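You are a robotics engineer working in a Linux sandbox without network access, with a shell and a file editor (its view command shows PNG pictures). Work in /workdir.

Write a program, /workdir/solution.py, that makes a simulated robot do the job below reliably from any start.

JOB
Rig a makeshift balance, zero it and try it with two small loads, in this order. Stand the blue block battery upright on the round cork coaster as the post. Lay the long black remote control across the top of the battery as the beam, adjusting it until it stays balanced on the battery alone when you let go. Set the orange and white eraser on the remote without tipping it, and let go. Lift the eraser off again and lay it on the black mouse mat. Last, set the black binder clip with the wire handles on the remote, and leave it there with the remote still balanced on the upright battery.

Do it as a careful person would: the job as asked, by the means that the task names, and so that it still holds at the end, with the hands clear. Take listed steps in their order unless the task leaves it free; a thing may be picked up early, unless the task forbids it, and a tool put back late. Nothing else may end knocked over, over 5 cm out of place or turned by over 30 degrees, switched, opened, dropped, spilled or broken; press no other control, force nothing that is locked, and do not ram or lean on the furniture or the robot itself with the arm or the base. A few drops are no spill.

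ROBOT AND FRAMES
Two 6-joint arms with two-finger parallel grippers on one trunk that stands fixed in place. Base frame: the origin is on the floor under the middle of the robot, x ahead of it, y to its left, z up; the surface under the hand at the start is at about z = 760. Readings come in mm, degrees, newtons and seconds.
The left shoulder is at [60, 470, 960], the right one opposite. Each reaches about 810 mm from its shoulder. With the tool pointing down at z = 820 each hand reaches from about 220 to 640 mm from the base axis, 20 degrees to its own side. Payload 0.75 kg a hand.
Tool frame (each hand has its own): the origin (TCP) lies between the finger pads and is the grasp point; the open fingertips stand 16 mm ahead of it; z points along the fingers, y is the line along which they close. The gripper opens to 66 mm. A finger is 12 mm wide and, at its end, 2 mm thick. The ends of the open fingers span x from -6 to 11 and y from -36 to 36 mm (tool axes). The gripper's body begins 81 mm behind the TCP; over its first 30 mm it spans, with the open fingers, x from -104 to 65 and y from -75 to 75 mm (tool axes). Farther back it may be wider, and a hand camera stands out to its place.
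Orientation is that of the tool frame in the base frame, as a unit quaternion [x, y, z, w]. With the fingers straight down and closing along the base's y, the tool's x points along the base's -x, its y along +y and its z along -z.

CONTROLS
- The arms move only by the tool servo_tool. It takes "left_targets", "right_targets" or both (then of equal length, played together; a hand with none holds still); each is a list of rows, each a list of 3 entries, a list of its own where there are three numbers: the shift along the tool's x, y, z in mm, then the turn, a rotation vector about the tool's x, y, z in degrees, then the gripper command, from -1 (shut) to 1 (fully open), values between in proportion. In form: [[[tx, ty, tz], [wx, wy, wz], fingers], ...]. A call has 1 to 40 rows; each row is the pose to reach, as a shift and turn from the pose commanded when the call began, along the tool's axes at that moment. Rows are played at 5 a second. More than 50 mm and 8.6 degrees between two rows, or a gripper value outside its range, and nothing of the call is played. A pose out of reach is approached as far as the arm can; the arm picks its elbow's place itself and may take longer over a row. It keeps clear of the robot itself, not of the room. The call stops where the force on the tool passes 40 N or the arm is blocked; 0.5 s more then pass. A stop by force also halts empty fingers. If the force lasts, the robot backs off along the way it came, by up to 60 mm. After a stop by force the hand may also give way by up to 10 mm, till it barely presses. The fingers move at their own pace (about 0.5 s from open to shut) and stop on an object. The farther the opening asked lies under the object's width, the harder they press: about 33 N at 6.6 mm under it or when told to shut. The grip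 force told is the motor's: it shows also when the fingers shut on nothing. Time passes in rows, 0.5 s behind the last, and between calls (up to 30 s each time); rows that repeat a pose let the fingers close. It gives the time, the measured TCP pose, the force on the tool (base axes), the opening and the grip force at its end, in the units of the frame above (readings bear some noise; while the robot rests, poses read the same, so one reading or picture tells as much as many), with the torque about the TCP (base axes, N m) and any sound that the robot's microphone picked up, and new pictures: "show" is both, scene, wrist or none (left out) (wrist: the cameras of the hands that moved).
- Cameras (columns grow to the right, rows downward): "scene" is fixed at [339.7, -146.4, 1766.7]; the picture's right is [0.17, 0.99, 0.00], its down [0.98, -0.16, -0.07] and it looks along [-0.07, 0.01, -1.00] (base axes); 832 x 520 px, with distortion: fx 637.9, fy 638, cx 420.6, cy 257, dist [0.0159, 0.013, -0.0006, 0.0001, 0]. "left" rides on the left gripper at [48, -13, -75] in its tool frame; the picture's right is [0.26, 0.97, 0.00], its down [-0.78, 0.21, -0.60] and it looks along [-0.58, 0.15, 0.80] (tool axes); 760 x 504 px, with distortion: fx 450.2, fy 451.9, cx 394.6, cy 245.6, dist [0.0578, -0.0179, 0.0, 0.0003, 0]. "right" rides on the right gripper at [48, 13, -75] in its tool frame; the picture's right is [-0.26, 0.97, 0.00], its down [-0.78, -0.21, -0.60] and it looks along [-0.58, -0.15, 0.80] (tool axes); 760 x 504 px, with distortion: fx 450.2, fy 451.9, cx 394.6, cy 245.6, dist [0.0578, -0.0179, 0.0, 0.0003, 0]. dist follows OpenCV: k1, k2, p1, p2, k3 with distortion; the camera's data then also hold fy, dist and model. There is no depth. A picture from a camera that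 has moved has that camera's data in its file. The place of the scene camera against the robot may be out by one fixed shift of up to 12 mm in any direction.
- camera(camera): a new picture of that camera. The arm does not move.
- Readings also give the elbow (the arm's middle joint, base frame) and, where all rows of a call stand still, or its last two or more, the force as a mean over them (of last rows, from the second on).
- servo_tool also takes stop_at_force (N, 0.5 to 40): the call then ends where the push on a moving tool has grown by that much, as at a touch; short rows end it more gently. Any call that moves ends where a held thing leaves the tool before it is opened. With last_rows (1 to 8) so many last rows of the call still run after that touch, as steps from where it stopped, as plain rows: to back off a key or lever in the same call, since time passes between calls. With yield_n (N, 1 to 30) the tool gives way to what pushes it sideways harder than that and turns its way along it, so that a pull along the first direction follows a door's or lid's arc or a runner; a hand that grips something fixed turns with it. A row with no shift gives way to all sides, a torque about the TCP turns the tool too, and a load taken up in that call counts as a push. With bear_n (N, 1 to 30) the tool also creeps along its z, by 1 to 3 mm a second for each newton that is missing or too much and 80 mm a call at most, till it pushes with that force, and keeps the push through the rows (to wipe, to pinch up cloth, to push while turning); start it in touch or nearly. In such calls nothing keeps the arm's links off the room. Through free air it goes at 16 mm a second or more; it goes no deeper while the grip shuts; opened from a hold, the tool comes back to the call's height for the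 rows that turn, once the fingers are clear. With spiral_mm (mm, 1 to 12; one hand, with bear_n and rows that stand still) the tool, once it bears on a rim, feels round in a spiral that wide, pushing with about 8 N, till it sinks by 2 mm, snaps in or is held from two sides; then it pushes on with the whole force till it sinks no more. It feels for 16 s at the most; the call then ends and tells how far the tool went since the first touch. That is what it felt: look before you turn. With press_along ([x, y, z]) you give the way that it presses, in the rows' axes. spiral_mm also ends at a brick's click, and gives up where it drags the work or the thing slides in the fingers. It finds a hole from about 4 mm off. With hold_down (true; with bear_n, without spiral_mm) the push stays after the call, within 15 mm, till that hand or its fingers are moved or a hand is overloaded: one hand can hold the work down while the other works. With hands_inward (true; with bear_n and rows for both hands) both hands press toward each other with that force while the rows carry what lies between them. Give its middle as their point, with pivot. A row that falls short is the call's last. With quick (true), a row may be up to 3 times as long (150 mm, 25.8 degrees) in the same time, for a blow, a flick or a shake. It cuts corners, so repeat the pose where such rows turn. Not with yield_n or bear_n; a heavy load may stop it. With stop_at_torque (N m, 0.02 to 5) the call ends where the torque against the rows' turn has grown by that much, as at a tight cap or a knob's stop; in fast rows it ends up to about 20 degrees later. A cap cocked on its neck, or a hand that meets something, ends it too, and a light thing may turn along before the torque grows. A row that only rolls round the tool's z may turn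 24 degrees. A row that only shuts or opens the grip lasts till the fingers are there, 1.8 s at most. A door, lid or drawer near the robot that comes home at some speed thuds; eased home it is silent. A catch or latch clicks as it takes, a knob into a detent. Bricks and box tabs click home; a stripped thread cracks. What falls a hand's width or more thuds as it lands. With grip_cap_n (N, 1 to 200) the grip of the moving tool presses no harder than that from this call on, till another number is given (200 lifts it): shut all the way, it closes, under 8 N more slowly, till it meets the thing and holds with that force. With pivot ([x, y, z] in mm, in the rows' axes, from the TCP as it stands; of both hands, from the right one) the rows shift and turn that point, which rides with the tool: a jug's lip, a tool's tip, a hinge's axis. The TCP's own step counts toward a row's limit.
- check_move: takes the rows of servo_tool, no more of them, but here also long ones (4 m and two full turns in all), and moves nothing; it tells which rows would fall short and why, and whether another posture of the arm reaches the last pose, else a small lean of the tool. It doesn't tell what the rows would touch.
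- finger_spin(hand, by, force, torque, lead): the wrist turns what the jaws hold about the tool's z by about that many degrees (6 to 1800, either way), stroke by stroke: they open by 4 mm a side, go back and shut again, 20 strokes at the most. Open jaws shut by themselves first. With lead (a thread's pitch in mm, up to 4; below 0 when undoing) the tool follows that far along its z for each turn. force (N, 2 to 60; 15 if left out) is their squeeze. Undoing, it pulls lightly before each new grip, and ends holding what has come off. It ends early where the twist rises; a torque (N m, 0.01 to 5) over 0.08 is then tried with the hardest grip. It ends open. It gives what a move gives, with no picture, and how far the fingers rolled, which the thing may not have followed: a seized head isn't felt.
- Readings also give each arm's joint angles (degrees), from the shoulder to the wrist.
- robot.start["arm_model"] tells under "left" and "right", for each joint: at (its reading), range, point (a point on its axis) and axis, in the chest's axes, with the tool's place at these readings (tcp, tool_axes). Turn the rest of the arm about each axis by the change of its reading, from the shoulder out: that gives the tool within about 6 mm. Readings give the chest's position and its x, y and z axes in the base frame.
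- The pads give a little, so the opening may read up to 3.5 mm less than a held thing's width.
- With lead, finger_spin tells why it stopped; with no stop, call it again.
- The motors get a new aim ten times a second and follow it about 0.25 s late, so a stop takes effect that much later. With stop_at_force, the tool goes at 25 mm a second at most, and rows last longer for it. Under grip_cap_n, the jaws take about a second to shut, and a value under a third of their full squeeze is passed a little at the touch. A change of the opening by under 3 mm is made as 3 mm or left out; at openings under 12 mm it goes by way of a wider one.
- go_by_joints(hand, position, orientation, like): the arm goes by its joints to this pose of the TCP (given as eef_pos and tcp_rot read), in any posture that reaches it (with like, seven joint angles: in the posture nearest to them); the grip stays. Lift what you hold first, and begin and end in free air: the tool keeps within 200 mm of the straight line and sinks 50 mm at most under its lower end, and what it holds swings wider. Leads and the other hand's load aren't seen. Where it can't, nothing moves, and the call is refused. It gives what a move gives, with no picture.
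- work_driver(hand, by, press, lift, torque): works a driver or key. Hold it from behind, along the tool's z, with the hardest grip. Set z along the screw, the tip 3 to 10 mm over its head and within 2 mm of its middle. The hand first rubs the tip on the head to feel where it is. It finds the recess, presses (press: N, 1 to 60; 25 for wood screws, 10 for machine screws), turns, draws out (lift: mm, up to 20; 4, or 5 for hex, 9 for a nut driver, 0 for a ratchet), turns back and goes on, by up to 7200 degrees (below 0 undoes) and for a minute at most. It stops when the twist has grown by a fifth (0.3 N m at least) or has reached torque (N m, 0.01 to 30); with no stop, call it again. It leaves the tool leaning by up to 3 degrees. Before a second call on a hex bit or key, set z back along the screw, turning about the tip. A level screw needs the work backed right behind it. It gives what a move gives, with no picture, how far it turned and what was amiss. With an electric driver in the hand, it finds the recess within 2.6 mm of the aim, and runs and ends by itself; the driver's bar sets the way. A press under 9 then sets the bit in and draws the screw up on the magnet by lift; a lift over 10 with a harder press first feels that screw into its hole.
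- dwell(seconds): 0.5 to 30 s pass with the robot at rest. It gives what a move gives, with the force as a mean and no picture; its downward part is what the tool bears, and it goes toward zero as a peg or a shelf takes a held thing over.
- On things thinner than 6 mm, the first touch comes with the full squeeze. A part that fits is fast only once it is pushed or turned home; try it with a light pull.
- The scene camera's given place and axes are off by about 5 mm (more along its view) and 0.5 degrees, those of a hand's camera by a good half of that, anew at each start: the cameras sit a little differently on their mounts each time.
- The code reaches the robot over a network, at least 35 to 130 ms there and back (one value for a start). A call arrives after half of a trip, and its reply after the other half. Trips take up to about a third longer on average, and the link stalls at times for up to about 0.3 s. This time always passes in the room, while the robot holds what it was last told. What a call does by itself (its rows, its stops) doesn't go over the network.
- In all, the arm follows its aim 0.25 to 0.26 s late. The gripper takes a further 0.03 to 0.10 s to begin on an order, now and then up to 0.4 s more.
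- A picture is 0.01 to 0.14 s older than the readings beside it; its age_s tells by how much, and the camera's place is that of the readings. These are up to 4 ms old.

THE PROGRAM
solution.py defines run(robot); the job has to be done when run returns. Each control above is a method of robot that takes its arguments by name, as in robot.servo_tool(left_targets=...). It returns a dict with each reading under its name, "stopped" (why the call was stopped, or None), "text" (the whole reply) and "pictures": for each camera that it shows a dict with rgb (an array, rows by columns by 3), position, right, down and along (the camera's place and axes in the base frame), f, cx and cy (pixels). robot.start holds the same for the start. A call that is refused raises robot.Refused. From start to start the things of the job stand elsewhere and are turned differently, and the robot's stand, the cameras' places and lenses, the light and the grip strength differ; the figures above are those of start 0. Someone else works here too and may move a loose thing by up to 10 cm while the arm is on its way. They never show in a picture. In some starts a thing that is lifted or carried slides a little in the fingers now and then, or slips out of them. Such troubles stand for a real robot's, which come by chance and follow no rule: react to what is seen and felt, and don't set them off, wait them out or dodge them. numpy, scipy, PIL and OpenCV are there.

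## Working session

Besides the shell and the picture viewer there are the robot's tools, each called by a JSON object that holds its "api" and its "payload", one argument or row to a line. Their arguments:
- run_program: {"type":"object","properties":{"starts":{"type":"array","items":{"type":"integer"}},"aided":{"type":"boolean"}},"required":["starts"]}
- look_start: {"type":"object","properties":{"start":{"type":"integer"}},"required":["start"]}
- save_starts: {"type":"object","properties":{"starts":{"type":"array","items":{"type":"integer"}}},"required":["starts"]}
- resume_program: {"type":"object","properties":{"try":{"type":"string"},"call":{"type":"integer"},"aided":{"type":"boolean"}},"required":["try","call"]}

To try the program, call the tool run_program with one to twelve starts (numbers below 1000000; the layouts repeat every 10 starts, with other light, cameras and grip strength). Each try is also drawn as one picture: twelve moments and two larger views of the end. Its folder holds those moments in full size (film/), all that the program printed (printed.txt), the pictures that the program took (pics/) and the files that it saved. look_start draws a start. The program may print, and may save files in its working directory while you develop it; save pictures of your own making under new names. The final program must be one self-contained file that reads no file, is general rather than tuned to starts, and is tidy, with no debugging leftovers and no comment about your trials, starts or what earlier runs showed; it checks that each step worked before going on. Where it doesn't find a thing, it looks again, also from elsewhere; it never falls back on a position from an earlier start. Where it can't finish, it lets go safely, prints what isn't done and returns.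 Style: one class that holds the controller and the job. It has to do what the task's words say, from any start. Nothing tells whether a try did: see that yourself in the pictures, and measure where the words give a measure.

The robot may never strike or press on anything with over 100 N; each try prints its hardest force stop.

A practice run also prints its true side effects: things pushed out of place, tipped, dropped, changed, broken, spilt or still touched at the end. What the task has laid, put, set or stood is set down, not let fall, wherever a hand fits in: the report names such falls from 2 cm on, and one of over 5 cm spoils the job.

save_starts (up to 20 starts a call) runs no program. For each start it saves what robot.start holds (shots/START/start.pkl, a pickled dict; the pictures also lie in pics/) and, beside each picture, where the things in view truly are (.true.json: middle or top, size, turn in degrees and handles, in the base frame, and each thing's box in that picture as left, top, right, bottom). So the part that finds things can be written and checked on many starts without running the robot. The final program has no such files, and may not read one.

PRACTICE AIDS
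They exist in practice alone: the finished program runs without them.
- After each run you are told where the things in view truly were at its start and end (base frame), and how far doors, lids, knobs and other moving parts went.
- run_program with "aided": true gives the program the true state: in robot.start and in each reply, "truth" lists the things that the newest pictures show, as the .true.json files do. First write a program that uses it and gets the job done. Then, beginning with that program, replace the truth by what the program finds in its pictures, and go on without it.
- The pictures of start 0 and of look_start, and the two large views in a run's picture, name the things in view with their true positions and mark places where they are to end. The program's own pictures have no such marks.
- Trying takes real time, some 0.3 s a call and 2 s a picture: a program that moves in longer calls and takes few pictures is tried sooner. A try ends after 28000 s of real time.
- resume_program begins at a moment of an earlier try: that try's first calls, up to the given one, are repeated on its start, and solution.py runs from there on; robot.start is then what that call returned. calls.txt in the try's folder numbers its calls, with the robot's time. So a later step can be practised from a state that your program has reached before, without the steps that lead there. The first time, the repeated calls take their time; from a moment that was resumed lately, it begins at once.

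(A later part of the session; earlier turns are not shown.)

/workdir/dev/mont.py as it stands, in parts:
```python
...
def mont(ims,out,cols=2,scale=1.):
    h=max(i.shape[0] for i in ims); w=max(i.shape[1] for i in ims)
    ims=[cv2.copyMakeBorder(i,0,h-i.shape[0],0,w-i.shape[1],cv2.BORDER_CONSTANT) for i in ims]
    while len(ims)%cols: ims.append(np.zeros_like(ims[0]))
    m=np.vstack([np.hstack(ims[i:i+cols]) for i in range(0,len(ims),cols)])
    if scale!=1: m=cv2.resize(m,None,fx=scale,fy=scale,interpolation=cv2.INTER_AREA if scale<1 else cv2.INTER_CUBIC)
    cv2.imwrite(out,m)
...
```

{"api": "run_program", "payload": {
  "starts": [243,244,245,246,247,248,249,250,251,252],
  "aided": false
}}

```text
start 243: the program ran to its end; ended at 604 s after 293 calls; force stops 0; side effects: none; picture: runs/045_start243/film.png
truly, at the start (base frame, mm): block battery middle [410.0, -180.0, 787.0], turned -90.0 degrees; coaster middle [430.0, -60.0, 766.0], turned -90.0 degrees; remote control middle [283.0, 124.0, 769.0], turned 13.0 degrees; eraser middle [330.0, -50.0, 769.0], turned -90.0 degrees; mouse mat middle [421.0, -143.0, 761.0], turned -91.0 degrees; binder clip middle [330.0, -160.0, 771.0], turned 0.0 degrees; number pad dot key middle [360.0, 66.0, 785.0], slid to -0.0 (shut 0.0, open 4.0); number pad zero key middle [360.0, 95.0, 785.0], slid to -0.0 (shut 0.0, open 4.0); number pad enter key middle [370.0, 47.0, 786.0], slid to -0.0 (shut 0.0, open 4.0); number pad three key middle [379.0, 66.0, 786.0], slid to -0.0 (shut 0.0, open 4.0); number pad two key middle [379.0, 85.0, 786.0], slid to -0.0 (shut 0.0, open 4.0); right key middle [359.0, 128.0, 785.0], slid to -0.0 (shut 0.0, open 4.0); number pad one key middle [379.0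, 104.0, 786.0], slid to -0.0 (shut 0.0, open 4.0); down key middle [359.0, 147.0, 785.0], slid to -0.0 (shut 0.0, open 4.0); number pad six key middle [398.0, 66.0, 787.0], slid to -0.0 (shut 0.0, open 4.0); number pad five key middle [398.0, 85.0, 787.0], slid to -0.0 (shut 0.0, open 4.0)
truly, at the end (base frame, mm): block battery middle [431.0, -59.0, 793.0], turned -57.0 degrees; coaster middle [430.0, -60.0, 766.0], turned -90.0 degrees; remote control middle [432.0, -59.0, 826.0], turned 34.0 degrees; eraser middle [421.0, -186.0, 769.0], turned -180.0 degrees; mouse mat middle [422.0, -143.0, 761.0], turned -91.0 degrees; binder clip middle [444.0, -52.0, 841.0], turned -56.0 degrees; space key middle [358.0, 335.0, 785.0], slid to -0.0 (shut 0.0, open 4.0); second alt key middle [358.0, 264.0, 785.0], slid to -0.0 (shut 0.0, open 4.0); m key middle [377.0, 300.0, 786.0], slid to -0.0 (shut 0.0, open 4.0); n key middle [377.0, 319.0, 786.0], slid to -0.0 (shut 0.0, open 4.0); comma key middle [377.0, 281.0, 786.0], slid to -0.0 (shut 0.0, open 4.0); b key middle [377.0, 338.0, 786.0], slid to -0.0 (shut 0.0, open 4.0); fn key middle [358.0, 240.0, 785.0], slid to -0.0 (shut 0.0, open 4.0); dot key middle [377.0, 262.0, 786.0], slid to -0.0 (shut 0.0, open 4.0); v key middle [376.0, 357.0, 786.0], slid to -0.0 (shut 0.0, open 4.0); j key middle [396.0, 309.0, 787.0], slid to -0.0 (shut 0.0, open 4.0)
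truly, parts that move: number pad dot key slides from 0 (shut) to 4 (open) mm: -0 at the start, -0 to -0 on the way, -0 at the end; number pad zero key slides from 0 (shut) to 4 (open) mm: -0 at the start, -0 to -0 on the way, -0 at the end; number pad enter key slides from 0 (shut) to 4 (open) mm: -0 at the start, -0 to -0 on the way, -0 at the end; number pad three key slides from 0 (shut) to 4 (open) mm: -0 at the start, -0 to -0 on the way, -0 at the end; number pad two key slides from 0 (shut) to 4 (open) mm: -0 at the start, -0 to -0 on the way, -0 at the end; right key slides from 0 (shut) to 4 (open) mm: -0 at the start, -0 to -0 on the way, -0 at the end; number pad one key slides from 0 (shut) to 4 (open) mm: -0 at the start, -0 to -0 on the way, -0 at the end; down key slides from 0 (shut) to 4 (open) mm: -0 at the start, -0 to -0 on the way, -0 at the end
The job is done.

start 244: the program ran to its end; ended at 602 s after 290 calls; force stops 0; side effects: none; picture: runs/045_start244/film.png
truly, at the start (base frame, mm): block battery middle [410.0, -130.0, 787.0], turned -90.0 degrees; coaster middle [430.0, -10.0, 766.0], turned -90.0 degrees; remote control middle [279.0, 190.0, 769.0], turned -172.0 degrees; eraser middle [330.0, 0.0, 769.0], turned -90.0 degrees; mouse mat middle [421.0, -93.0, 761.0], turned -91.0 degrees; binder clip middle [330.0, -110.0, 771.0], turned 0.0 degrees; number pad enter key middle [370.0, 97.0, 786.0], slid to -0.0 (shut 0.0, open 4.0); number pad dot key middle [360.0, 116.0, 785.0], slid to -0.0 (shut 0.0, open 4.0); number pad three key middle [379.0, 116.0, 786.0], slid to -0.0 (shut 0.0, open 4.0); number pad plus key middle [408.0, 97.0, 788.0], slid to -0.0 (shut 0.0, open 4.0); number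 pad six key middle [398.0, 116.0, 787.0], slid to -0.0 (shut 0.0, open 4.0); number pad two key middle [379.0, 135.0, 786.0], slid to -0.0 (shut 0.0, open 4.0); number pad zero key middle [360.0, 145.0, 785.0], slid to -0.0 (shut 0.0, open 4.0); number pad nine key middle [417.0, 117.0, 788.0], slid to -0.0 (shut 0.0, open 4.0); number pad five key middle [398.0, 135.0, 787.0], slid to -0.0 (shut 0.0, open 4.0); number pad minus key middle [436.0, 98.0, 790.0], slid to -0.0 (shut 0.0, open 4.0)
truly, at the end (base frame, mm): block battery middle [431.0, -10.0, 793.0], turned -51.0 degrees; coaster middle [431.0, -10.0, 766.0], turned -90.0 degrees; remote control middle [431.0, -9.0, 826.0], turned -141.0 degrees; eraser middle [422.0, -138.0, 769.0], turned -180.0 degrees; mouse mat middle [422.0, -92.0, 761.0], turned -91.0 degrees; binder clip middle [444.0, 0.0, 841.0], turned -51.0 degrees; second alt key middle [358.0, 314.0, 785.0], slid to -0.0 (shut 0.0, open 4.0); fn key middle [358.0, 290.0, 785.0], slid to -0.0 (shut 0.0, open 4.0); menu key middle [359.0, 266.0, 785.0], slid to -0.0 (shut 0.0, open 4.0); dot key middle [377.0, 312.0, 786.0], slid to -0.0 (shut 0.0, open 4.0); slash key middle [377.0, 292.0, 786.0], slid to -0.0 (shut 0.0, open 4.0); second ctrl key middle [359.0, 242.0, 785.0], slid to -0.0 (shut 0.0, open 4.0); second shift key middle [378.0, 257.0, 786.0], slid to -0.0 (shut 0.0, open 4.0); space key middle [358.0, 385.0, 785.0], slid to -0.0 (shut 0.0, open 4.0); semicolon key middle [396.0, 302.0, 787.0], slid to -0.0 (shut 0.0, open 4.0); quote key middle [397.0, 283.0, 787.0], slid to -0.0 (shut 0.0, open 4.0)
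truly, parts that move: number pad enter key slides from 0 (shut) to 4 (open) mm: -0 at the start, -0 to -0 on the way, -0 at the end; number pad dot key slides from 0 (shut) to 4 (open) mm: -0 at the start, -0 to -0 on the way, -0 at the end; number pad three key slides from 0 (shut) to 4 (open) mm: -0 at the start, -0 to -0 on the way, -0 at the end; number pad plus key slides from 0 (shut) to 4 (open) mm: -0 at the start, -0 to -0 on the way, -0 at the end; number pad six key slides from 0 (shut) to 4 (open) mm: -0 at the start, -0 to -0 on the way, -0 at the end; number pad two key slides from 0 (shut) to 4 (open) mm: -0 at the start, -0 to -0 on the way, -0 at the end; number pad zero key slides from 0 (shut) to 4 (open) mm: -0 at the start, -0 to -0 on the way, -0 at the end; number pad nine key slides from 0 (shut) to 4 (open) mm: -0 at the start, -0 to -0 on the way, -0 at the end
The job is done.

start 245: the program ran to its end; ended at 650 s after 311 calls; force stops 0; side effects: none; picture: runs/045_start245/film.png
truly, at the start (base frame, mm): block battery middle [460.0, -130.0, 787.0], turned -90.0 degrees; coaster middle [480.0, -10.0, 766.0], turned -90.0 degrees; remote control middle [336.0, 164.0, 769.0], turned -179.0 degrees; eraser middle [380.0, 0.0, 769.0], turned -90.0 degrees; mouse mat middle [471.0, -93.0, 761.0], turned -91.0 degrees; binder clip middle [380.0, -110.0, 771.0], turned 0.0 degrees; number pad dot key middle [410.0, 116.0, 785.0], slid to -0.0 (shut 0.0, open 4.0); number pad zero key middle [410.0, 145.0, 785.0], slid to -0.0 (shut 0.0, open 4.0); number pad enter key middle [420.0, 97.0, 786.0], slid to -0.0 (shut 0.0, open 4.0); number pad three key middle [429.0, 116.0, 786.0], slid to -0.0 (shut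 0.0, open 4.0); number pad two key middle [429.0, 135.0, 786.0], slid to -0.0 (shut 0.0, open 4.0); right key middle [409.0, 178.0, 785.0], slid to -0.0 (shut 0.0, open 4.0); number pad one key middle [429.0, 154.0, 786.0], slid to -0.0 (shut 0.0, open 4.0); down key middle [409.0, 197.0, 785.0], slid to -0.0 (shut 0.0, open 4.0); number pad six key middle [448.0, 116.0, 787.0], slid to -0.0 (shut 0.0, open 4.0); number pad five key middle [448.0, 135.0, 787.0], slid to -0.0 (shut 0.0, open 4.0)
truly, at the end (base frame, mm): block battery middle [481.0, -10.0, 793.0], turned -49.0 degrees; coaster middle [481.0, -9.0, 766.0], turned -90.0 degrees; remote control middle [479.0, -7.0, 826.0], turned -138.0 degrees; eraser middle [471.0, -137.0, 769.0], turned 179.0 degrees; mouse mat middle [472.0, -92.0, 761.0], turned -91.0 degrees; binder clip middle [489.0, 2.0, 841.0], turned -49.0 degrees; fn key middle [408.0, 290.0, 785.0], slid to -0.0 (shut 0.0, open 4.0); menu key middle [409.0, 266.0, 785.0], slid to -0.0 (shut 0.0, open 4.0); second ctrl key middle [409.0, 242.0, 785.0], slid to -0.0 (shut 0.0, open 4.0); second shift key middle [428.0, 257.0, 786.0], slid to -0.0 (shut 0.0, open 4.0); left key middle [409.0, 216.0, 785.0], slid to -0.0 (shut 0.0, open 4.0); down key middle [409.0, 197.0, 785.0], slid to -0.0 (shut 0.0, open 4.0); enter key middle [447.0, 252.0, 787.0], slid to -0.0 (shut 0.0, open 4.0); right key middle [409.0, 178.0, 785.0], slid to -0.0 (shut 0.0, open 4.0); up key middle [428.0, 197.0, 786.0], slid to -0.0 (shut 0.0, open 4.0); backslash key middle [466.0, 245.0, 788.0], slid to -0.0 (shut 0.0, open 4.0)
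truly, parts that move: number pad dot key slides from 0 (shut) to 4 (open) mm: -0 at the start, -0 to -0 on the way, -0 at the end; number pad zero key slides from 0 (shut) to 4 (open) mm: -0 at the start, -0 to -0 on the way, -0 at the end; number pad enter key slides from 0 (shut) to 4 (open) mm: -0 at the start, -0 to -0 on the way, -0 at the end; number pad three key slides from 0 (shut) to 4 (open) mm: -0 at the start, -0 to -0 on the way, -0 at the end; number pad two key slides from 0 (shut) to 4 (open) mm: -0 at the start, -0 to -0 on the way, -0 at the end; right key slides from 0 (shut) to 4 (open) mm: -0 at the start, -0 to -0 on the way, -0 at the end; number pad one key slides from 0 (shut) to 4 (open) mm: -0 at the start, -0 to -0 on the way, -0 at the end; down key slides from 0 (shut) to 4 (open) mm: -0 at the start, -0 to -0 on the way, -0 at the end
The job is done.

start 246: the program ran to its end; ended at 601 s after 288 calls; force stops 0; side effects: none; picture: runs/045_start246/film.png
truly, at the start (base frame, mm): block battery middle [410.0, -130.0, 787.0], turned -90.0 degrees; coaster middle [430.0, -10.0, 766.0], turned -90.0 degrees; remote control middle [285.0, 171.0, 769.0], turned 175.0 degrees; eraser middle [330.0, 0.0, 769.0], turned -90.0 degrees; mouse mat middle [421.0, -93.0, 761.0], turned -91.0 degrees; binder clip middle [330.0, -110.0, 771.0], turned 0.0 degrees; number pad enter key middle [370.0, 97.0, 786.0], slid to -0.0 (shut 0.0, open 4.0); number pad dot key middle [360.0, 116.0, 785.0], slid to -0.0 (shut 0.0, open 4.0); number pad three key middle [379.0, 116.0, 786.0], slid to -0.0 (shut 0.0, open 4.0); number pad zero key middle [360.0, 145.0, 785.0], slid to -0.0 (shut 0.0, open 4.0); computer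 glass door middle [549.0, -281.0, 996.0], turned to 0.0 degrees (shut 0.0, open 48.0); number pad two key middle [379.0, 135.0, 786.0], slid to -0.0 (shut 0.0, open 4.0); number pad plus key middle [408.0, 97.0, 788.0], slid to -0.0 (shut 0.0, open 4.0); number pad six key middle [398.0, 116.0, 787.0], slid to -0.0 (shut 0.0, open 4.0); number pad five key middle [398.0, 135.0, 787.0], slid to -0.0 (shut 0.0, open 4.0); number pad one key middle [379.0, 154.0, 786.0], slid to -0.0 (shut 0.0, open 4.0)
truly, at the end (base frame, mm): block battery middle [432.0, -10.0, 793.0], turned -52.0 degrees; coaster middle [430.0, -10.0, 766.0], turned -90.0 degrees; remote control middle [431.0, -9.0, 826.0], turned -143.0 degrees; eraser middle [421.0, -139.0, 769.0], turned -180.0 degrees; mouse mat middle [422.0, -92.0, 761.0], turned -91.0 degrees; binder clip middle [442.0, -1.0, 841.0], turned -52.0 degrees; second alt key middle [358.0, 314.0, 785.0], slid to -0.0 (shut 0.0, open 4.0); fn key middle [358.0, 290.0, 785.0], slid to -0.0 (shut 0.0, open 4.0); menu key middle [359.0, 266.0, 785.0], slid to -0.0 (shut 0.0, open 4.0); dot key middle [377.0, 312.0, 786.0], slid to -0.0 (shut 0.0, open 4.0); slash key middle [377.0, 292.0, 786.0], slid to -0.0 (shut 0.0, open 4.0); comma key middle [377.0, 331.0, 786.0], slid to -0.0 (shut 0.0, open 4.0); second ctrl key middle [359.0, 242.0, 785.0], slid to -0.0 (shut 0.0, open 4.0); m key middle [377.0, 350.0, 786.0], slid to -0.0 (shut 0.0, open 4.0); second shift key middle [378.0, 257.0, 786.0], slid to -0.0 (shut 0.0, open 4.0); space key middle [358.0, 385.0, 785.0], slid to -0.0 (shut 0.0, open 4.0)
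truly, parts that move: number pad enter key slides from 0 (shut) to 4 (open) mm: -0 at the start, -0 to -0 on the way, -0 at the end; number pad dot key slides from 0 (shut) to 4 (open) mm: -0 at the start, -0 to -0 on the way, -0 at the end; number pad three key slides from 0 (shut) to 4 (open) mm: -0 at the start, -0 to -0 on the way, -0 at the end; number pad zero key slides from 0 (shut) to 4 (open) mm: -0 at the start, -0 to -0 on the way, -0 at the end; computer glass door turns from 0 (shut) to 48 (open) degrees: 0 at the start, 0 to 0 on the way, 0 at the end; number pad two key slides from 0 (shut) to 4 (open) mm: -0 at the start, -0 to -0 on the way, -0 at the end; number pad plus key slides from 0 (shut) to 4 (open) mm: -0 at the start, -0 to -0 on the way, -0 at the end; number pad six key slides from 0 (shut) to 4 (open) mm: -0 at the start, -0 to -0 on the way, -0 at the end
The job is done.

start 247: the program ran to its end; ended at 1326 s after 619 calls; force stops 0; side effects: none; picture: runs/045_start247/film.png
truly, at the start (base frame, mm): block battery middle [460.0, -130.0, 787.0], turned -90.0 degrees; coaster middle [480.0, -10.0, 766.0], turned -90.0 degrees; remote control middle [330.0, 177.0, 769.0], turned 5.0 degrees; eraser middle [380.0, 0.0, 769.0], turned -90.0 degrees; mouse mat middle [471.0, -93.0, 761.0], turned -91.0 degrees; binder clip middle [380.0, -110.0, 771.0], turned 0.0 degrees; number pad dot key middle [410.0, 116.0, 785.0], slid to -0.0 (shut 0.0, open 4.0); number pad enter key middle [420.0, 97.0, 786.0], slid to -0.0 (shut 0.0, open 4.0); number pad zero key middle [410.0, 145.0, 785.0], slid to -0.0 (shut 0.0, open 4.0); computer glass door middle [599.0, -281.0, 996.0], turned to 0.0 degrees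 (shut 0.0, open 48.0); number pad three key middle [429.0, 116.0, 786.0], slid to -0.0 (shut 0.0, open 4.0); number pad two key middle [429.0, 135.0, 786.0], slid to -0.0 (shut 0.0, open 4.0); right key middle [409.0, 178.0, 785.0], slid to -0.0 (shut 0.0, open 4.0); number pad one key middle [429.0, 154.0, 786.0], slid to -0.0 (shut 0.0, open 4.0); number pad six key middle [448.0, 116.0, 787.0], slid to -0.0 (shut 0.0, open 4.0); number pad plus key middle [458.0, 97.0, 788.0], slid to -0.0 (shut 0.0, open 4.0)
truly, at the end (base frame, mm): block battery middle [486.0, -6.0, 793.0], turned -45.0 degrees; coaster middle [480.0, -9.0, 766.0], turned -90.0 degrees; remote control middle [483.0, -4.0, 826.0], turned -136.0 degrees; eraser middle [471.0, -137.0, 769.0], turned -180.0 degrees; mouse mat middle [472.0, -92.0, 761.0], turned -91.0 degrees; binder clip middle [475.0, -12.0, 835.0], turned -46.0 degrees; second alt key middle [408.0, 314.0, 785.0], slid to -0.0 (shut 0.0, open 4.0); fn key middle [408.0, 290.0, 785.0], slid to -0.0 (shut 0.0, open 4.0); menu key middle [409.0, 266.0, 785.0], slid to -0.0 (shut 0.0, open 4.0); second ctrl key middle [409.0, 242.0, 785.0], slid to -0.0 (shut 0.0, open 4.0); dot key middle [427.0, 311.0, 786.0], slid to -0.0 (shut 0.0, open 4.0); space key middle [408.0, 385.0, 785.0], slid to -0.0 (shut 0.0, open 4.0); comma key middle [427.0, 331.0, 786.0], slid to -0.0 (shut 0.0, open 4.0); slash key middle [427.0, 292.0, 786.0], slid to -0.0 (shut 0.0, open 4.0); m key middle [427.0, 350.0, 786.0], slid to -0.0 (shut 0.0, open 4.0); second shift key middle [428.0, 257.0, 786.0], slid to -0.0 (shut 0.0, open 4.0)
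truly, parts that move: number pad dot key slides from 0 (shut) to 4 (open) mm: -0 at the start, -0 to -0 on the way, -0 at the end; number pad enter key slides from 0 (shut) to 4 (open) mm: -0 at the start, -0 to -0 on the way, -0 at the end; number pad zero key slides from 0 (shut) to 4 (open) mm: -0 at the start, -0 to -0 on the way, -0 at the end; computer glass door turns from 0 (shut) to 48 (open) degrees: 0 at the start, 0 to 0 on the way, 0 at the end; number pad three key slides from 0 (shut) to 4 (open) mm: -0 at the start, -0 to -0 on the way, -0 at the end; number pad two key slides from 0 (shut) to 4 (open) mm: -0 at the start, -0 to -0 on the way, -0 at the end; right key slides from 0 (shut) to 4 (open) mm: -0 at the start, -0 to -0 on the way, -0 at the end; number pad one key slides from 0 (shut) to 4 (open) mm: -0 at the start, -0 to -0 on the way, -0 at the end
Setback: the left arm fell short
Setback: the left arm fell short
Setback: the remote control is not where it was
The job is done.

start 248: the program ran to its end; ended at 651 s after 317 calls; force stops 0; side effects: none; picture: runs/045_start248/film.png
truly, at the start (base frame, mm): block battery middle [460.0, -130.0, 787.0], turned -90.0 degrees; coaster middle [480.0, -10.0, 766.0], turned -90.0 degrees; remote control middle [329.0, 173.0, 769.0], turned -169.0 degrees; eraser middle [380.0, 0.0, 769.0], turned -90.0 degrees; mouse mat middle [471.0, -93.0, 761.0], turned -91.0 degrees; binder clip middle [380.0, -110.0, 771.0], turned 0.0 degrees; number pad dot key middle [410.0, 116.0, 785.0], slid to -0.0 (shut 0.0, open 4.0); number pad enter key middle [420.0, 97.0, 786.0], slid to -0.0 (shut 0.0, open 4.0); number pad zero key middle [410.0, 145.0, 785.0],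 slid to -0.0 (shut 0.0, open 4.0); number pad three key middle [429.0, 116.0, 786.0], slid to -0.0 (shut 0.0, open 4.0); number pad two key middle [429.0, 135.0, 786.0], slid to -0.0 (shut 0.0, open 4.0); number pad one key middle [429.0, 154.0, 786.0], slid to -0.0 (shut 0.0, open 4.0); number pad six key middle [448.0, 116.0, 787.0], slid to -0.0 (shut 0.0, open 4.0); right key middle [409.0, 178.0, 785.0], slid to -0.0 (shut 0.0, open 4.0); number pad five key middle [448.0, 135.0, 787.0], slid to -0.0 (shut 0.0, open 4.0); number pad plus key middle [458.0, 97.0, 788.0], slid to -0.0 (shut 0.0, open 4.0)
truly, at the end (base frame, mm): block battery middle [480.0, -11.0, 793.0], turned -49.0 degrees; coaster middle [480.0, -10.0, 766.0], turned -90.0 degrees; remote control middle [479.0, -9.0, 826.0], turned -138.0 degrees; eraser middle [472.0, -139.0, 769.0], turned 179.0 degrees; mouse mat middle [472.0, -93.0, 761.0], turned -91.0 degrees; binder clip middle [489.0, -1.0, 841.0], turned -49.0 degrees; second alt key middle [408.0, 314.0, 785.0], slid to -0.0 (shut 0.0, open 4.0); fn key middle [408.0, 290.0, 785.0], slid to -0.0 (shut 0.0, open 4.0); menu key middle [409.0, 266.0, 785.0], slid to -0.0 (shut 0.0, open 4.0); second ctrl key middle [409.0, 242.0, 785.0], slid to -0.0 (shut 0.0, open 4.0); dot key middle [427.0, 311.0, 786.0], slid to -0.0 (shut 0.0, open 4.0); slash key middle [427.0, 292.0, 786.0], slid to -0.0 (shut 0.0, open 4.0); comma key middle [427.0, 331.0, 786.0], slid to -0.0 (shut 0.0, open 4.0); space key middle [408.0, 385.0, 785.0], slid to -0.0 (shut 0.0, open 4.0); m key middle [427.0, 350.0, 786.0], slid to -0.0 (shut 0.0, open 4.0); second shift key middle [428.0, 257.0, 786.0], slid to -0.0 (shut 0.0, open 4.0)
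truly, parts that move: number pad dot key slides from 0 (shut) to 4 (open) mm: -0 at the start, -0 to -0 on the way, -0 at the end; number pad enter key slides from 0 (shut) to 4 (open) mm: -0 at the start, -0 to -0 on the way, -0 at the end; number pad zero key slides from 0 (shut) to 4 (open) mm: -0 at the start, -0 to -0 on the way, -0 at the end; number pad three key slides from 0 (shut) to 4 (open) mm: -0 at the start, -0 to -0 on the way, -0 at the end; number pad two key slides from 0 (shut) to 4 (open) mm: -0 at the start, -0 to -0 on the way, -0 at the end; number pad one key slides from 0 (shut) to 4 (open) mm: -0 at the start, -0 to -0 on the way, -0 at the end; number pad six key slides from 0 (shut) to 4 (open) mm: -0 at the start, -0 to -0 on the way, -0 at the end; right key slides from 0 (shut) to 4 (open) mm: -0 at the start, -0 to -0 on the way, -0 at the end
The job is done.

start 249: the program ran to its end; ended at 659 s after 311 calls; force stops 0; side effects: none; picture: runs/045_start249/film.png
truly, at the start (base frame, mm): block battery middle [460.0, -180.0, 787.0], turned -90.0 degrees; coaster middle [480.0, -60.0, 766.0], turned -90.0 degrees; remote control middle [330.0, 121.0, 769.0], turned -10.0 degrees; eraser middle [380.0, -50.0, 769.0], turned -90.0 degrees; mouse mat middle [472.0, -143.0, 761.0], turned -91.0 degrees; binder clip middle [380.0, -160.0, 771.0], turned 0.0 degrees; number pad zero key middle [410.0, 95.0, 785.0], slid to -0.0 (shut 0.0, open 4.0); number pad dot key middle [410.0, 66.0, 785.0], slid to -0.0 (shut 0.0, open 4.0); right key middle [409.0, 128.0, 785.0], slid to -0.0 (shut 0.0, open 4.0); down key middle [409.0, 147.0, 785.0], slid to -0.0 (shut 0.0, open 4.0); number pad one key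 middle [429.0, 104.0, 786.0], slid to -0.0 (shut 0.0, open 4.0); number pad two key middle [429.0, 85.0, 786.0], slid to -0.0 (shut 0.0, open 4.0); number pad enter key middle [420.0, 47.0, 786.0], slid to -0.0 (shut 0.0, open 4.0); number pad three key middle [429.0, 66.0, 786.0], slid to -0.0 (shut 0.0, open 4.0); left key middle [409.0, 166.0, 785.0], slid to -0.0 (shut 0.0, open 4.0); up key middle [428.0, 147.0, 786.0], slid to -0.0 (shut 0.0, open 4.0)
truly, at the end (base frame, mm): block battery middle [481.0, -59.0, 793.0], turned -51.0 degrees; coaster middle [481.0, -60.0, 766.0], turned -90.0 degrees; remote control middle [480.0, -58.0, 826.0], turned 37.0 degrees; eraser middle [471.0, -188.0, 769.0], turned 179.0 degrees; mouse mat middle [472.0, -142.0, 761.0], turned -91.0 degrees; binder clip middle [495.0, -49.0, 840.0], turned -53.0 degrees; space key middle [407.0, 335.0, 785.0], slid to -0.0 (shut 0.0, open 4.0); second alt key middle [408.0, 264.0, 785.0], slid to -0.0 (shut 0.0, open 4.0); n key middle [427.0, 319.0, 786.0], slid to -0.0 (shut 0.0, open 4.0); fn key middle [408.0, 240.0, 785.0], slid to -0.0 (shut 0.0, open 4.0); m key middle [427.0, 300.0, 786.0], slid to -0.0 (shut 0.0, open 4.0); b key middle [426.0, 338.0, 786.0], slid to -0.0 (shut 0.0, open 4.0); comma key middle [427.0, 281.0, 786.0], slid to -0.0 (shut 0.0, open 4.0); v key middle [426.0, 357.0, 786.0], slid to -0.0 (shut 0.0, open 4.0); dot key middle [427.0, 262.0, 786.0], slid to -0.0 (shut 0.0, open 4.0); alt key middle [407.0, 407.0, 785.0], slid to -0.0 (shut 0.0, open 4.0)
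truly, parts that move: number pad zero key slides from 0 (shut) to 4 (open) mm: -0 at the start, -0 to -0 on the way, -0 at the end; number pad dot key slides from 0 (shut) to 4 (open) mm: -0 at the start, -0 to -0 on the way, -0 at the end; right key slides from 0 (shut) to 4 (open) mm: -0 at the start, -0 to -0 on the way, -0 at the end; down key slides from 0 (shut) to 4 (open) mm: -0 at the start, -0 to -0 on the way, -0 at the end; number pad one key slides from 0 (shut) to 4 (open) mm: -0 at the start, -0 to -0 on the way, -0 at the end; number pad two key slides from 0 (shut) to 4 (open) mm: -0 at the start, -0 to -0 on the way, -0 at the end; number pad enter key slides from 0 (shut) to 4 (open) mm: -0 at the start, -0 to -0 on the way, -0 at the end; number pad three key slides from 0 (shut) to 4 (open) mm: -0 at the start, -0 to -0 on the way, -0 at the end
The job is done.

start 250: the program ran to its end; ended at 593 s after 281 calls; force stops 0; side effects: none; picture: runs/045_start250/film.png
truly, at the start (base frame, mm): block battery middle [410.0, -180.0, 787.0], turned -90.0 degrees; coaster middle [430.0, -60.0, 766.0], turned -90.0 degrees; remote control middle [290.0, 168.0, 769.0], turned 175.0 degrees; eraser middle [330.0, -50.0, 769.0], turned -90.0 degrees; mouse mat middle [421.0, -143.0, 761.0], turned -91.0 degrees; binder clip middle [330.0, -160.0, 771.0], turned 0.0 degrees; number pad dot key middle [360.0, 66.0, 785.0], slid to -0.0 (shut 0.0, open 4.0); number pad enter key middle [370.0, 47.0, 786.0], slid to -0.0 (shut 0.0, open 4.0); number pad three key middle [379.0, 66.0, 786.0], slid to -0.0 (shut 0.0, open 4.0); number pad two key middle [379.0, 85.0, 786.0], slid to -0.0 (shut 0.0, open 4.0); number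 pad zero key middle [360.0, 95.0, 785.0], slid to -0.0 (shut 0.0, open 4.0); number pad six key middle [398.0, 66.0, 787.0], slid to -0.0 (shut 0.0, open 4.0); number pad five key middle [398.0, 85.0, 787.0], slid to -0.0 (shut 0.0, open 4.0); number pad one key middle [379.0, 104.0, 786.0], slid to -0.0 (shut 0.0, open 4.0); number pad plus key middle [408.0, 47.0, 788.0], slid to -0.0 (shut 0.0, open 4.0); number pad four key middle [398.0, 105.0, 787.0], slid to -0.0 (shut 0.0, open 4.0)
truly, at the end (base frame, mm): block battery middle [432.0, -58.0, 793.0], turned -52.0 degrees; coaster middle [430.0, -60.0, 766.0], turned -90.0 degrees; remote control middle [431.0, -57.0, 826.0], turned -142.0 degrees; eraser middle [423.0, -187.0, 769.0], turned 180.0 degrees; mouse mat middle [422.0, -142.0, 761.0], turned -91.0 degrees; binder clip middle [440.0, -50.0, 841.0], turned -52.0 degrees; space key middle [358.0, 335.0, 785.0], slid to -0.0 (shut 0.0, open 4.0); second alt key middle [358.0, 264.0, 785.0], slid to -0.0 (shut 0.0, open 4.0); n key middle [377.0, 319.0, 786.0], slid to -0.0 (shut 0.0, open 4.0); m key middle [377.0, 300.0, 786.0], slid to -0.0 (shut 0.0, open 4.0); b key middle [377.0, 338.0, 786.0], slid to -0.0 (shut 0.0, open 4.0); comma key middle [377.0, 281.0, 786.0], slid to -0.0 (shut 0.0, open 4.0); fn key middle [358.0, 240.0, 785.0], slid to -0.0 (shut 0.0, open 4.0); v key middle [376.0, 357.0, 786.0], slid to -0.0 (shut 0.0, open 4.0); dot key middle [377.0, 262.0, 786.0], slid to -0.0 (shut 0.0, open 4.0); j key middle [396.0, 309.0, 787.0], slid to -0.0 (shut 0.0, open 4.0)
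truly, parts that move: number pad dot key slides from 0 (shut) to 4 (open) mm: -0 at the start, -0 to -0 on the way, -0 at the end; number pad enter key slides from 0 (shut) to 4 (open) mm: -0 at the start, -0 to -0 on the way, -0 at the end; number pad three key slides from 0 (shut) to 4 (open) mm: -0 at the start, -0 to -0 on the way, -0 at the end; number pad two key slides from 0 (shut) to 4 (open) mm: -0 at the start, -0 to -0 on the way, -0 at the end; number pad zero key slides from 0 (shut) to 4 (open) mm: -0 at the start, -0 to -0 on the way, -0 at the end; number pad six key slides from 0 (shut) to 4 (open) mm: -0 at the start, -0 to -0 on the way, -0 at the end; number pad five key slides from 0 (shut) to 4 (open) mm: -0 at the start, -0 to -0 on the way, -0 at the end; number pad one key slides from 0 (shut) to 4 (open) mm: -0 at the start, -0 to -0 on the way, -0 at the end
The job is done.

start 251: the program ran to its end; ended at 627 s after 299 calls; force stops 0; side effects: none; picture: runs/045_start251/film.png
truly, at the start (base frame, mm): block battery middle [410.0, -130.0, 787.0], turned -90.0 degrees; coaster middle [430.0, -10.0, 766.0], turned -90.0 degrees; remote control middle [274.0, 205.0, 769.0], turned 5.0 degrees; eraser middle [330.0, 0.0, 769.0], turned -90.0 degrees; mouse mat middle [421.0, -93.0, 761.0], turned -91.0 degrees; binder clip middle [330.0, -110.0, 771.0], turned 0.0 degrees; computer glass door middle [551.0, -279.0, 996.0], turned to -0.0 degrees (shut 0.0, open 48.0); number pad dot key middle [360.0, 116.0, 785.0], slid to -0.0 (shut 0.0, open 4.0); number pad zero key middle [360.0, 145.0, 785.0], slid to -0.0 (shut 0.0, open 4.0); number pad enter key middle [370.0, 97.0, 786.0], slid to -0.0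 (shut 0.0, open 4.0); number pad three key middle [379.0, 116.0, 786.0], slid to -0.0 (shut 0.0, open 4.0); number pad two key middle [379.0, 135.0, 786.0], slid to -0.0 (shut 0.0, open 4.0); number pad one key middle [379.0, 154.0, 786.0], slid to -0.0 (shut 0.0, open 4.0); number pad six key middle [398.0, 116.0, 787.0], slid to -0.0 (shut 0.0, open 4.0); number pad five key middle [398.0, 135.0, 787.0], slid to -0.0 (shut 0.0, open 4.0); number pad four key middle [398.0, 155.0, 787.0], slid to -0.0 (shut 0.0, open 4.0)
truly, at the end (base frame, mm): block battery middle [431.0, -10.0, 793.0], turned -52.0 degrees; coaster middle [430.0, -10.0, 766.0], turned -90.0 degrees; remote control middle [431.0, -10.0, 826.0], turned 38.0 degrees; eraser middle [421.0, -138.0, 769.0], turned 180.0 degrees; mouse mat middle [422.0, -93.0, 761.0], turned -91.0 degrees; binder clip middle [441.0, -2.0, 841.0], turned -52.0 degrees; fn key middle [358.0, 290.0, 785.0], slid to -0.0 (shut 0.0, open 4.0); menu key middle [359.0, 266.0, 785.0], slid to -0.0 (shut 0.0, open 4.0); dot key middle [377.0, 312.0, 786.0], slid to -0.0 (shut 0.0, open 4.0); slash key middle [377.0, 292.0, 786.0], slid to -0.0 (shut 0.0, open 4.0); second ctrl key middle [359.0, 242.0, 785.0], slid to -0.0 (shut 0.0, open 4.0); second shift key middle [378.0, 257.0, 786.0], slid to -0.0 (shut 0.0, open 4.0); semicolon key middle [396.0, 302.0, 787.0], slid to -0.0 (shut 0.0, open 4.0); quote key middle [397.0, 283.0, 787.0], slid to -0.0 (shut 0.0, open 4.0); left key middle [359.0, 216.0, 785.0], slid to -0.0 (shut 0.0, open 4.0); enter key middle [397.0, 252.0, 787.0], slid to -0.0 (shut 0.0, open 4.0)
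truly, parts that move: computer glass door turns from 0 (shut) to 48 (open) degrees: -0 at the start, -0 to -0 on the way, 0 at the end; number pad dot key slides from 0 (shut) to 4 (open) mm: -0 at the start, -0 to -0 on the way, -0 at the end; number pad zero key slides from 0 (shut) to 4 (open) mm: -0 at the start, -0 to -0 on the way, -0 at the end; number pad enter key slides from 0 (shut) to 4 (open) mm: -0 at the start, -0 to -0 on the way, -0 at the end; number pad three key slides from 0 (shut) to 4 (open) mm: -0 at the start, -0 to -0 on the way, -0 at the end; number pad two key slides from 0 (shut) to 4 (open) mm: -0 at the start, -0 to -0 on the way, -0 at the end; number pad one key slides from 0 (shut) to 4 (open) mm: -0 at the start, -0 to -0 on the way, -0 at the end; number pad six key slides from 0 (shut) to 4 (open) mm: -0 at the start, -0 to -0 on the way, -0 at the end
The job is done.

start 252: the program ran to its end; ended at 632 s after 298 calls; force stops 0; side effects: none; picture: runs/045_start252/film.png
truly, at the start (base frame, mm): block battery middle [460.0, -180.0, 787.0], turned -90.0 degrees; coaster middle [480.0, -60.0, 766.0], turned -90.0 degrees; remote control middle [323.0, 170.0, 769.0], turned -175.0 degrees; eraser middle [380.0, -50.0, 769.0], turned -90.0 degrees; mouse mat middle [471.0, -143.0, 761.0], turned -91.0 degrees; binder clip middle [380.0, -160.0, 771.0], turned 0.0 degrees; number pad dot key middle [410.0, 66.0, 785.0], slid to -0.0 (shut 0.0, open 4.0); number pad zero key middle [410.0, 95.0, 785.0], slid to -0.0 (shut 0.0, open 4.0); number pad enter key middle [420.0, 47.0, 786.0], slid to -0.0 (shut 0.0, open 4.0); number pad three key middle [429.0, 66.0, 786.0], slid to -0.0 (shut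 0.0, open 4.0); number pad two key middle [429.0, 85.0, 786.0], slid to -0.0 (shut 0.0, open 4.0); number pad one key middle [429.0, 104.0, 786.0], slid to -0.0 (shut 0.0, open 4.0); right key middle [409.0, 128.0, 785.0], slid to -0.0 (shut 0.0, open 4.0); number pad six key middle [448.0, 66.0, 787.0], slid to -0.0 (shut 0.0, open 4.0); number pad five key middle [448.0, 85.0, 787.0], slid to -0.0 (shut 0.0, open 4.0); number pad four key middle [448.0, 105.0, 787.0], slid to -0.0 (shut 0.0, open 4.0)
truly, at the end (base frame, mm): block battery middle [481.0, -60.0, 793.0], turned -49.0 degrees; coaster middle [480.0, -60.0, 766.0], turned -90.0 degrees; remote control middle [481.0, -57.0, 826.0], turned -139.0 degrees; eraser middle [471.0, -188.0, 769.0], turned 179.0 degrees; mouse mat middle [472.0, -143.0, 761.0], turned -91.0 degrees; binder clip middle [489.0, -49.0, 841.0], turned -49.0 degrees; space key middle [408.0, 335.0, 785.0], slid to -0.0 (shut 0.0, open 4.0); second alt key middle [408.0, 264.0, 785.0], slid to -0.0 (shut 0.0, open 4.0); fn key middle [408.0, 240.0, 785.0], slid to -0.0 (shut 0.0, open 4.0); n key middle [427.0, 319.0, 786.0], slid to -0.0 (shut 0.0, open 4.0); m key middle [427.0, 300.0, 786.0], slid to -0.0 (shut 0.0, open 4.0); b key middle [427.0, 338.0, 786.0], slid to -0.0 (shut 0.0, open 4.0); comma key middle [427.0, 281.0, 786.0], slid to -0.0 (shut 0.0, open 4.0); dot key middle [427.0, 261.0, 786.0], slid to -0.0 (shut 0.0, open 4.0); menu key middle [409.0, 216.0, 785.0], slid to -0.0 (shut 0.0, open 4.0); slash key middle [427.0, 242.0, 786.0], slid to -0.0 (shut 0.0, open 4.0)
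truly, parts that move: number pad dot key slides from 0 (shut) to 4 (open) mm: -0 at the start, -0 to -0 on the way, -0 at the end; number pad zero key slides from 0 (shut) to 4 (open) mm: -0 at the start, -0 to -0 on the way, -0 at the end; number pad enter key slides from 0 (shut) to 4 (open) mm: -0 at the start, -0 to -0 on the way, -0 at the end; number pad three key slides from 0 (shut) to 4 (open) mm: -0 at the start, -0 to -0 on the way, -0 at the end; number pad two key slides from 0 (shut) to 4 (open) mm: -0 at the start, -0 to -0 on the way, -0 at the end; number pad one key slides from 0 (shut) to 4 (open) mm: -0 at the start, -0 to -0 on the way, -0 at the end; right key slides from 0 (shut) to 4 (open) mm: -0 at the start, -0 to -0 on the way, -0 at the end; number pad six key slides from 0 (shut) to 4 (open) mm: -0 at the start, -0 to -0 on the way, -0 at the end
The job is done.
```

```bash
cd /workdir && python3 dev/proof.py 045 && python3 - <<'E'
import glob,os,json,re
d='runs/045_start247'
T={int(l.split()[0]):float(l.split()[1]) for l in open(d+'/calls.txt')}
fs=sorted(glob.glob(d+'/pics/*.json'),key=lambda f:int(os.path.basename(f).split('_')[0]))
out=[]
for f in fs:
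    b=os.path.basename(f)[:-5]; n=int(b.split('_')[0]); c=json.load(open(f))
    out.append('%s(%d,%d,%d)'%(b,*c['position']))
print(' '.join(out[18:]))
E
```

```text
065_right(276,-174,959) 068_right(279,-69,971) 071_right(363,-78,986) 074_right(350,-166,960) 079_right(372,-115,901) 086_right(388,-115,858) 090_right(387,-114,873) 094_right(418,-46,881) 107_right(417,-50,866) 114_right(377,-73,962) 120_left(397,87,888) 124_left(196,277,1010) 128_left(312,267,862) 133_left(312,251,831) 146_left(310,252,843) 156_left(421,39,902) 157_right(273,-139,928) 172_left(421,40,885) 173_right(274,-139,928) 181_right(332,-102,1051) 185_right(278,-184,960) 188_right(282,-79,970) 192_right(369,-104,839) 197_right(368,-90,812) 200_right(365,-92,824) 204_right(407,-59,903) 218_right(405,-62,884) 224_right(335,-103,1054) 226_right(356,-88,1033) 230_right(276,-184,960) 233_right(357,-87,1029) 236_right(405,-60,935) 244_right(417,-49,907) 247_right(416,-49,919) 253_right(401,-123,854) 272_right(401,-124,835) 278_right(336,-102,1052) 280_right(352,-184,973) 283_right(278,-183,960) 288_right(368,-202,863) 292_right(366,-199,834) 295_right(367,-198,851) 299_right(419,-48,925) 323_right(418,-48,912) 329_right(346,-92,1067) 331_right(302,-136,1025) 335_right(378,-72,962) 339_left(303,61,1009) 343_left(366,28,852) 347_left(371,13,821) 350_left(368,15,826) 389_right(375,-73,962) 393_right(418,-116,964) 396_scene(563,-175,1720) 399_right(290,-83,965) 403_right(338,-105,876) 408_right(351,-96,844) 411_right(351,-95,860) 413_right(318,-108,860) 428_right(318,-107,844) 434_right(378,-72,962) 440_left(400,89,887) 443_left(196,267,1010) 446_left(306,270,862) 453_right(372,-77,951) 459_left(400,88,888) 462_left(198,267,1009) 464_left(214,277,1008) 467_left(328,291,862) 473_left(329,272,831) 486_left(328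,273,842) 494_left(424,43,903) 495_right(280,-135,928) 514_left(425,44,884) 515_right(280,-134,928) 522_right(338,-97,1053) 525_right(280,-165,961) 528_right(353,-184,972) 532_right(382,-126,859) 544_right(398,-125,831) 547_right(399,-124,848) 550_right(421,-46,921) 572_right(420,-47,904) 577_right(337,-100,1054) 579_right(359,-84,1034) 582_right(282,-166,958) 585_right(358,-81,1030) 588_right(407,-58,933) 593_right(419,-48,903) 597_right(419,-47,918) 602_right(397,-123,853) 617_right(397,-123,834) 622_right(340,-97,1049) 624_right(352,-184,973) 627_right(281,-166,960) 632_right(299,-112,868) 641_right(313,-109,840) 644_right(313,-109,858) 647_right(422,-42,921) 662_right(423,-44,906) 667_right(339,-98,1054) 670_right(352,-184,975) 672_right(374,-76,1017)
```

View /workdir/runs/045_start247/film.png

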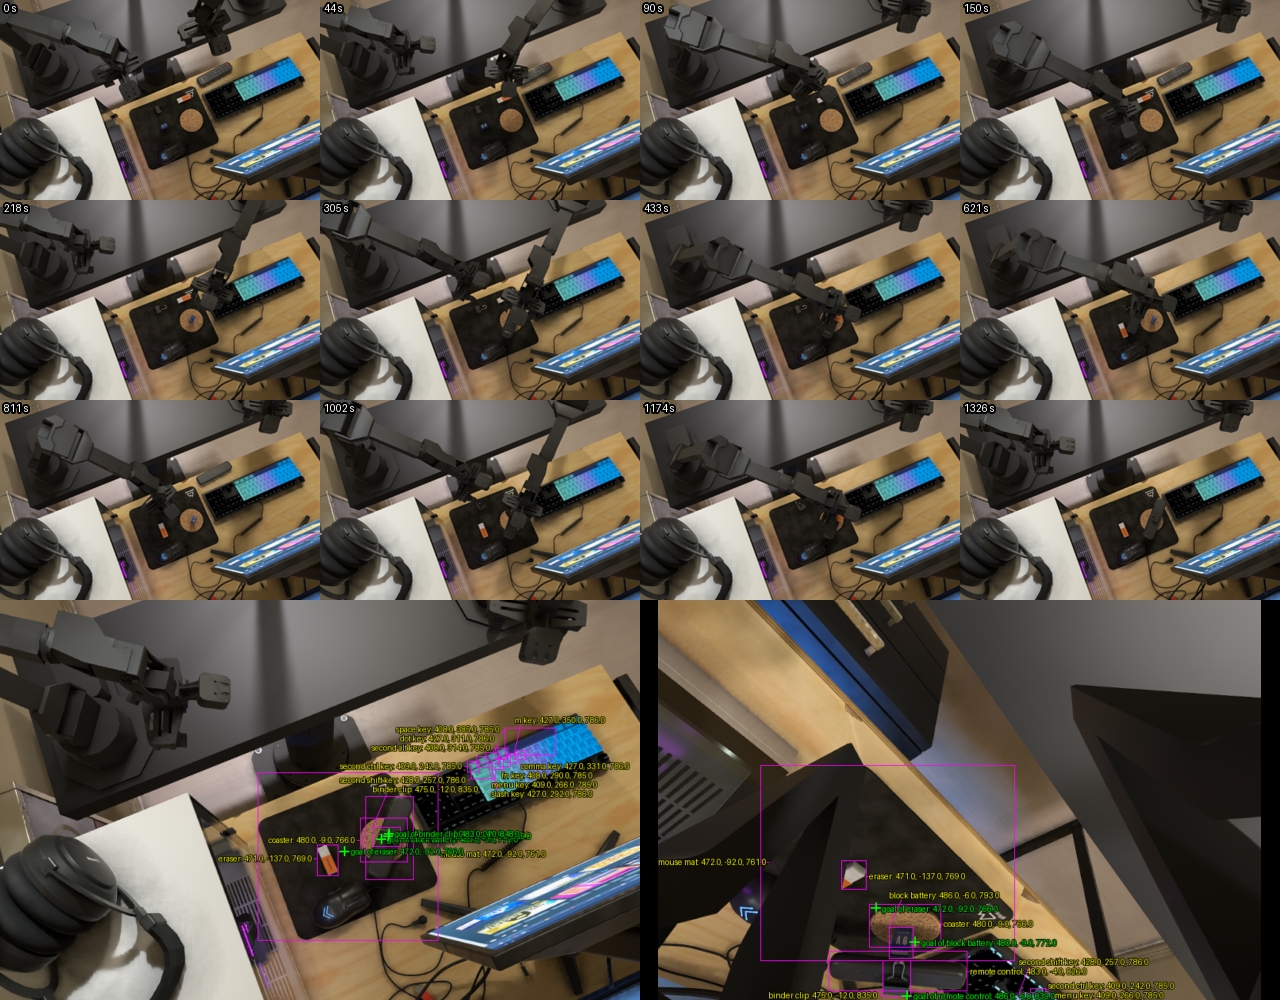

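View /workdir/pics/proofB.png

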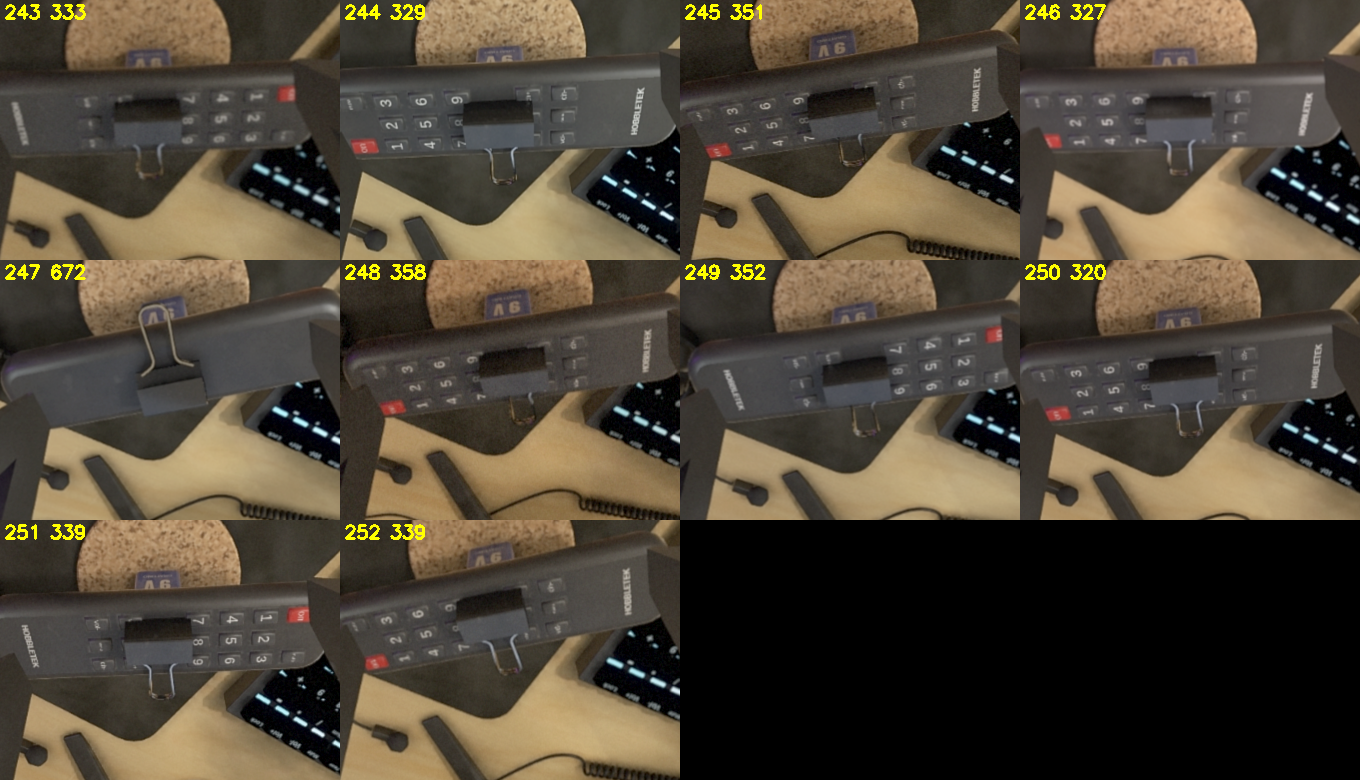

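```bash
cd /workdir && python3 - <<'E'
import sys,cv2,numpy as np
sys.path.insert(0,'dev'); from mont import mont
d='runs/045_start247/pics/'
def L(n):
    im=cv2.imread(d+n+'.png'); im=(255*(im/255)**.65).astype(np.uint8); cv2.putText(im,n,(6,26),0,.9,(0,255,255),2); return im
mont([L(n) for n in ('278_right','292_right','295_right','299_right','323_right','329_right','343_left','350_left','389_right')],'pics/m247.png',3,.72)
E
sed -n '296,392p' runs/045_start247/calls.txt | awk '{printf "%s:%s%s ", $1,$2,($4=="camera"?"c":"")}'
```

```text
296:637.0c 297:656.6 298:659.2 299:659.2c 300:661.8 301:664.0 302:665.8 303:665.8c 304:668.4 305:671.1 306:671.1c 307:673.9 308:679.1 309:680.7 310:682.3 311:684.2 312:686.0 313:686.9 314:688.4 315:690.4 316:696.8 317:700.2 318:702.5 319:703.3 320:704.0 321:704.8 322:705.5 323:706.3 324:707.0 325:707.8 326:708.5 327:709.2 328:710.0 329:710.7 330:711.5 331:712.2 332:713.0 333:713.7 334:714.5 335:715.4 336:718.0 337:721.0 338:724.3 339:726.4 340:733.5 341:740.4 342:742.0 343:742.0c 344:750.4 345:753.6 346:755.2 347:755.3c 348:764.0 349:770.8 350:770.8c 351:778.4 352:779.9 353:780.0c 354:783.3 355:785.9 356:788.4 357:788.5c 358:791.1 359:793.3 360:795.0 361:796.6 362:796.6c 363:799.6 364:802.2 365:802.2c 366:807.2 367:807.2c 368:809.9 369:811.4 370:813.8 371:814.6 372:815.3 373:816.1 374:817.3 375:818.5 376:819.8 377:821.0 378:821.8 379:822.5 380:823.5 381:823.5c 382:825.8 383:828.7 384:831.6 385:835.6 386:837.1 387:837.2c 388:840.7 389:847.5 390:855.0 391:857.3 392:857.4c 
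```

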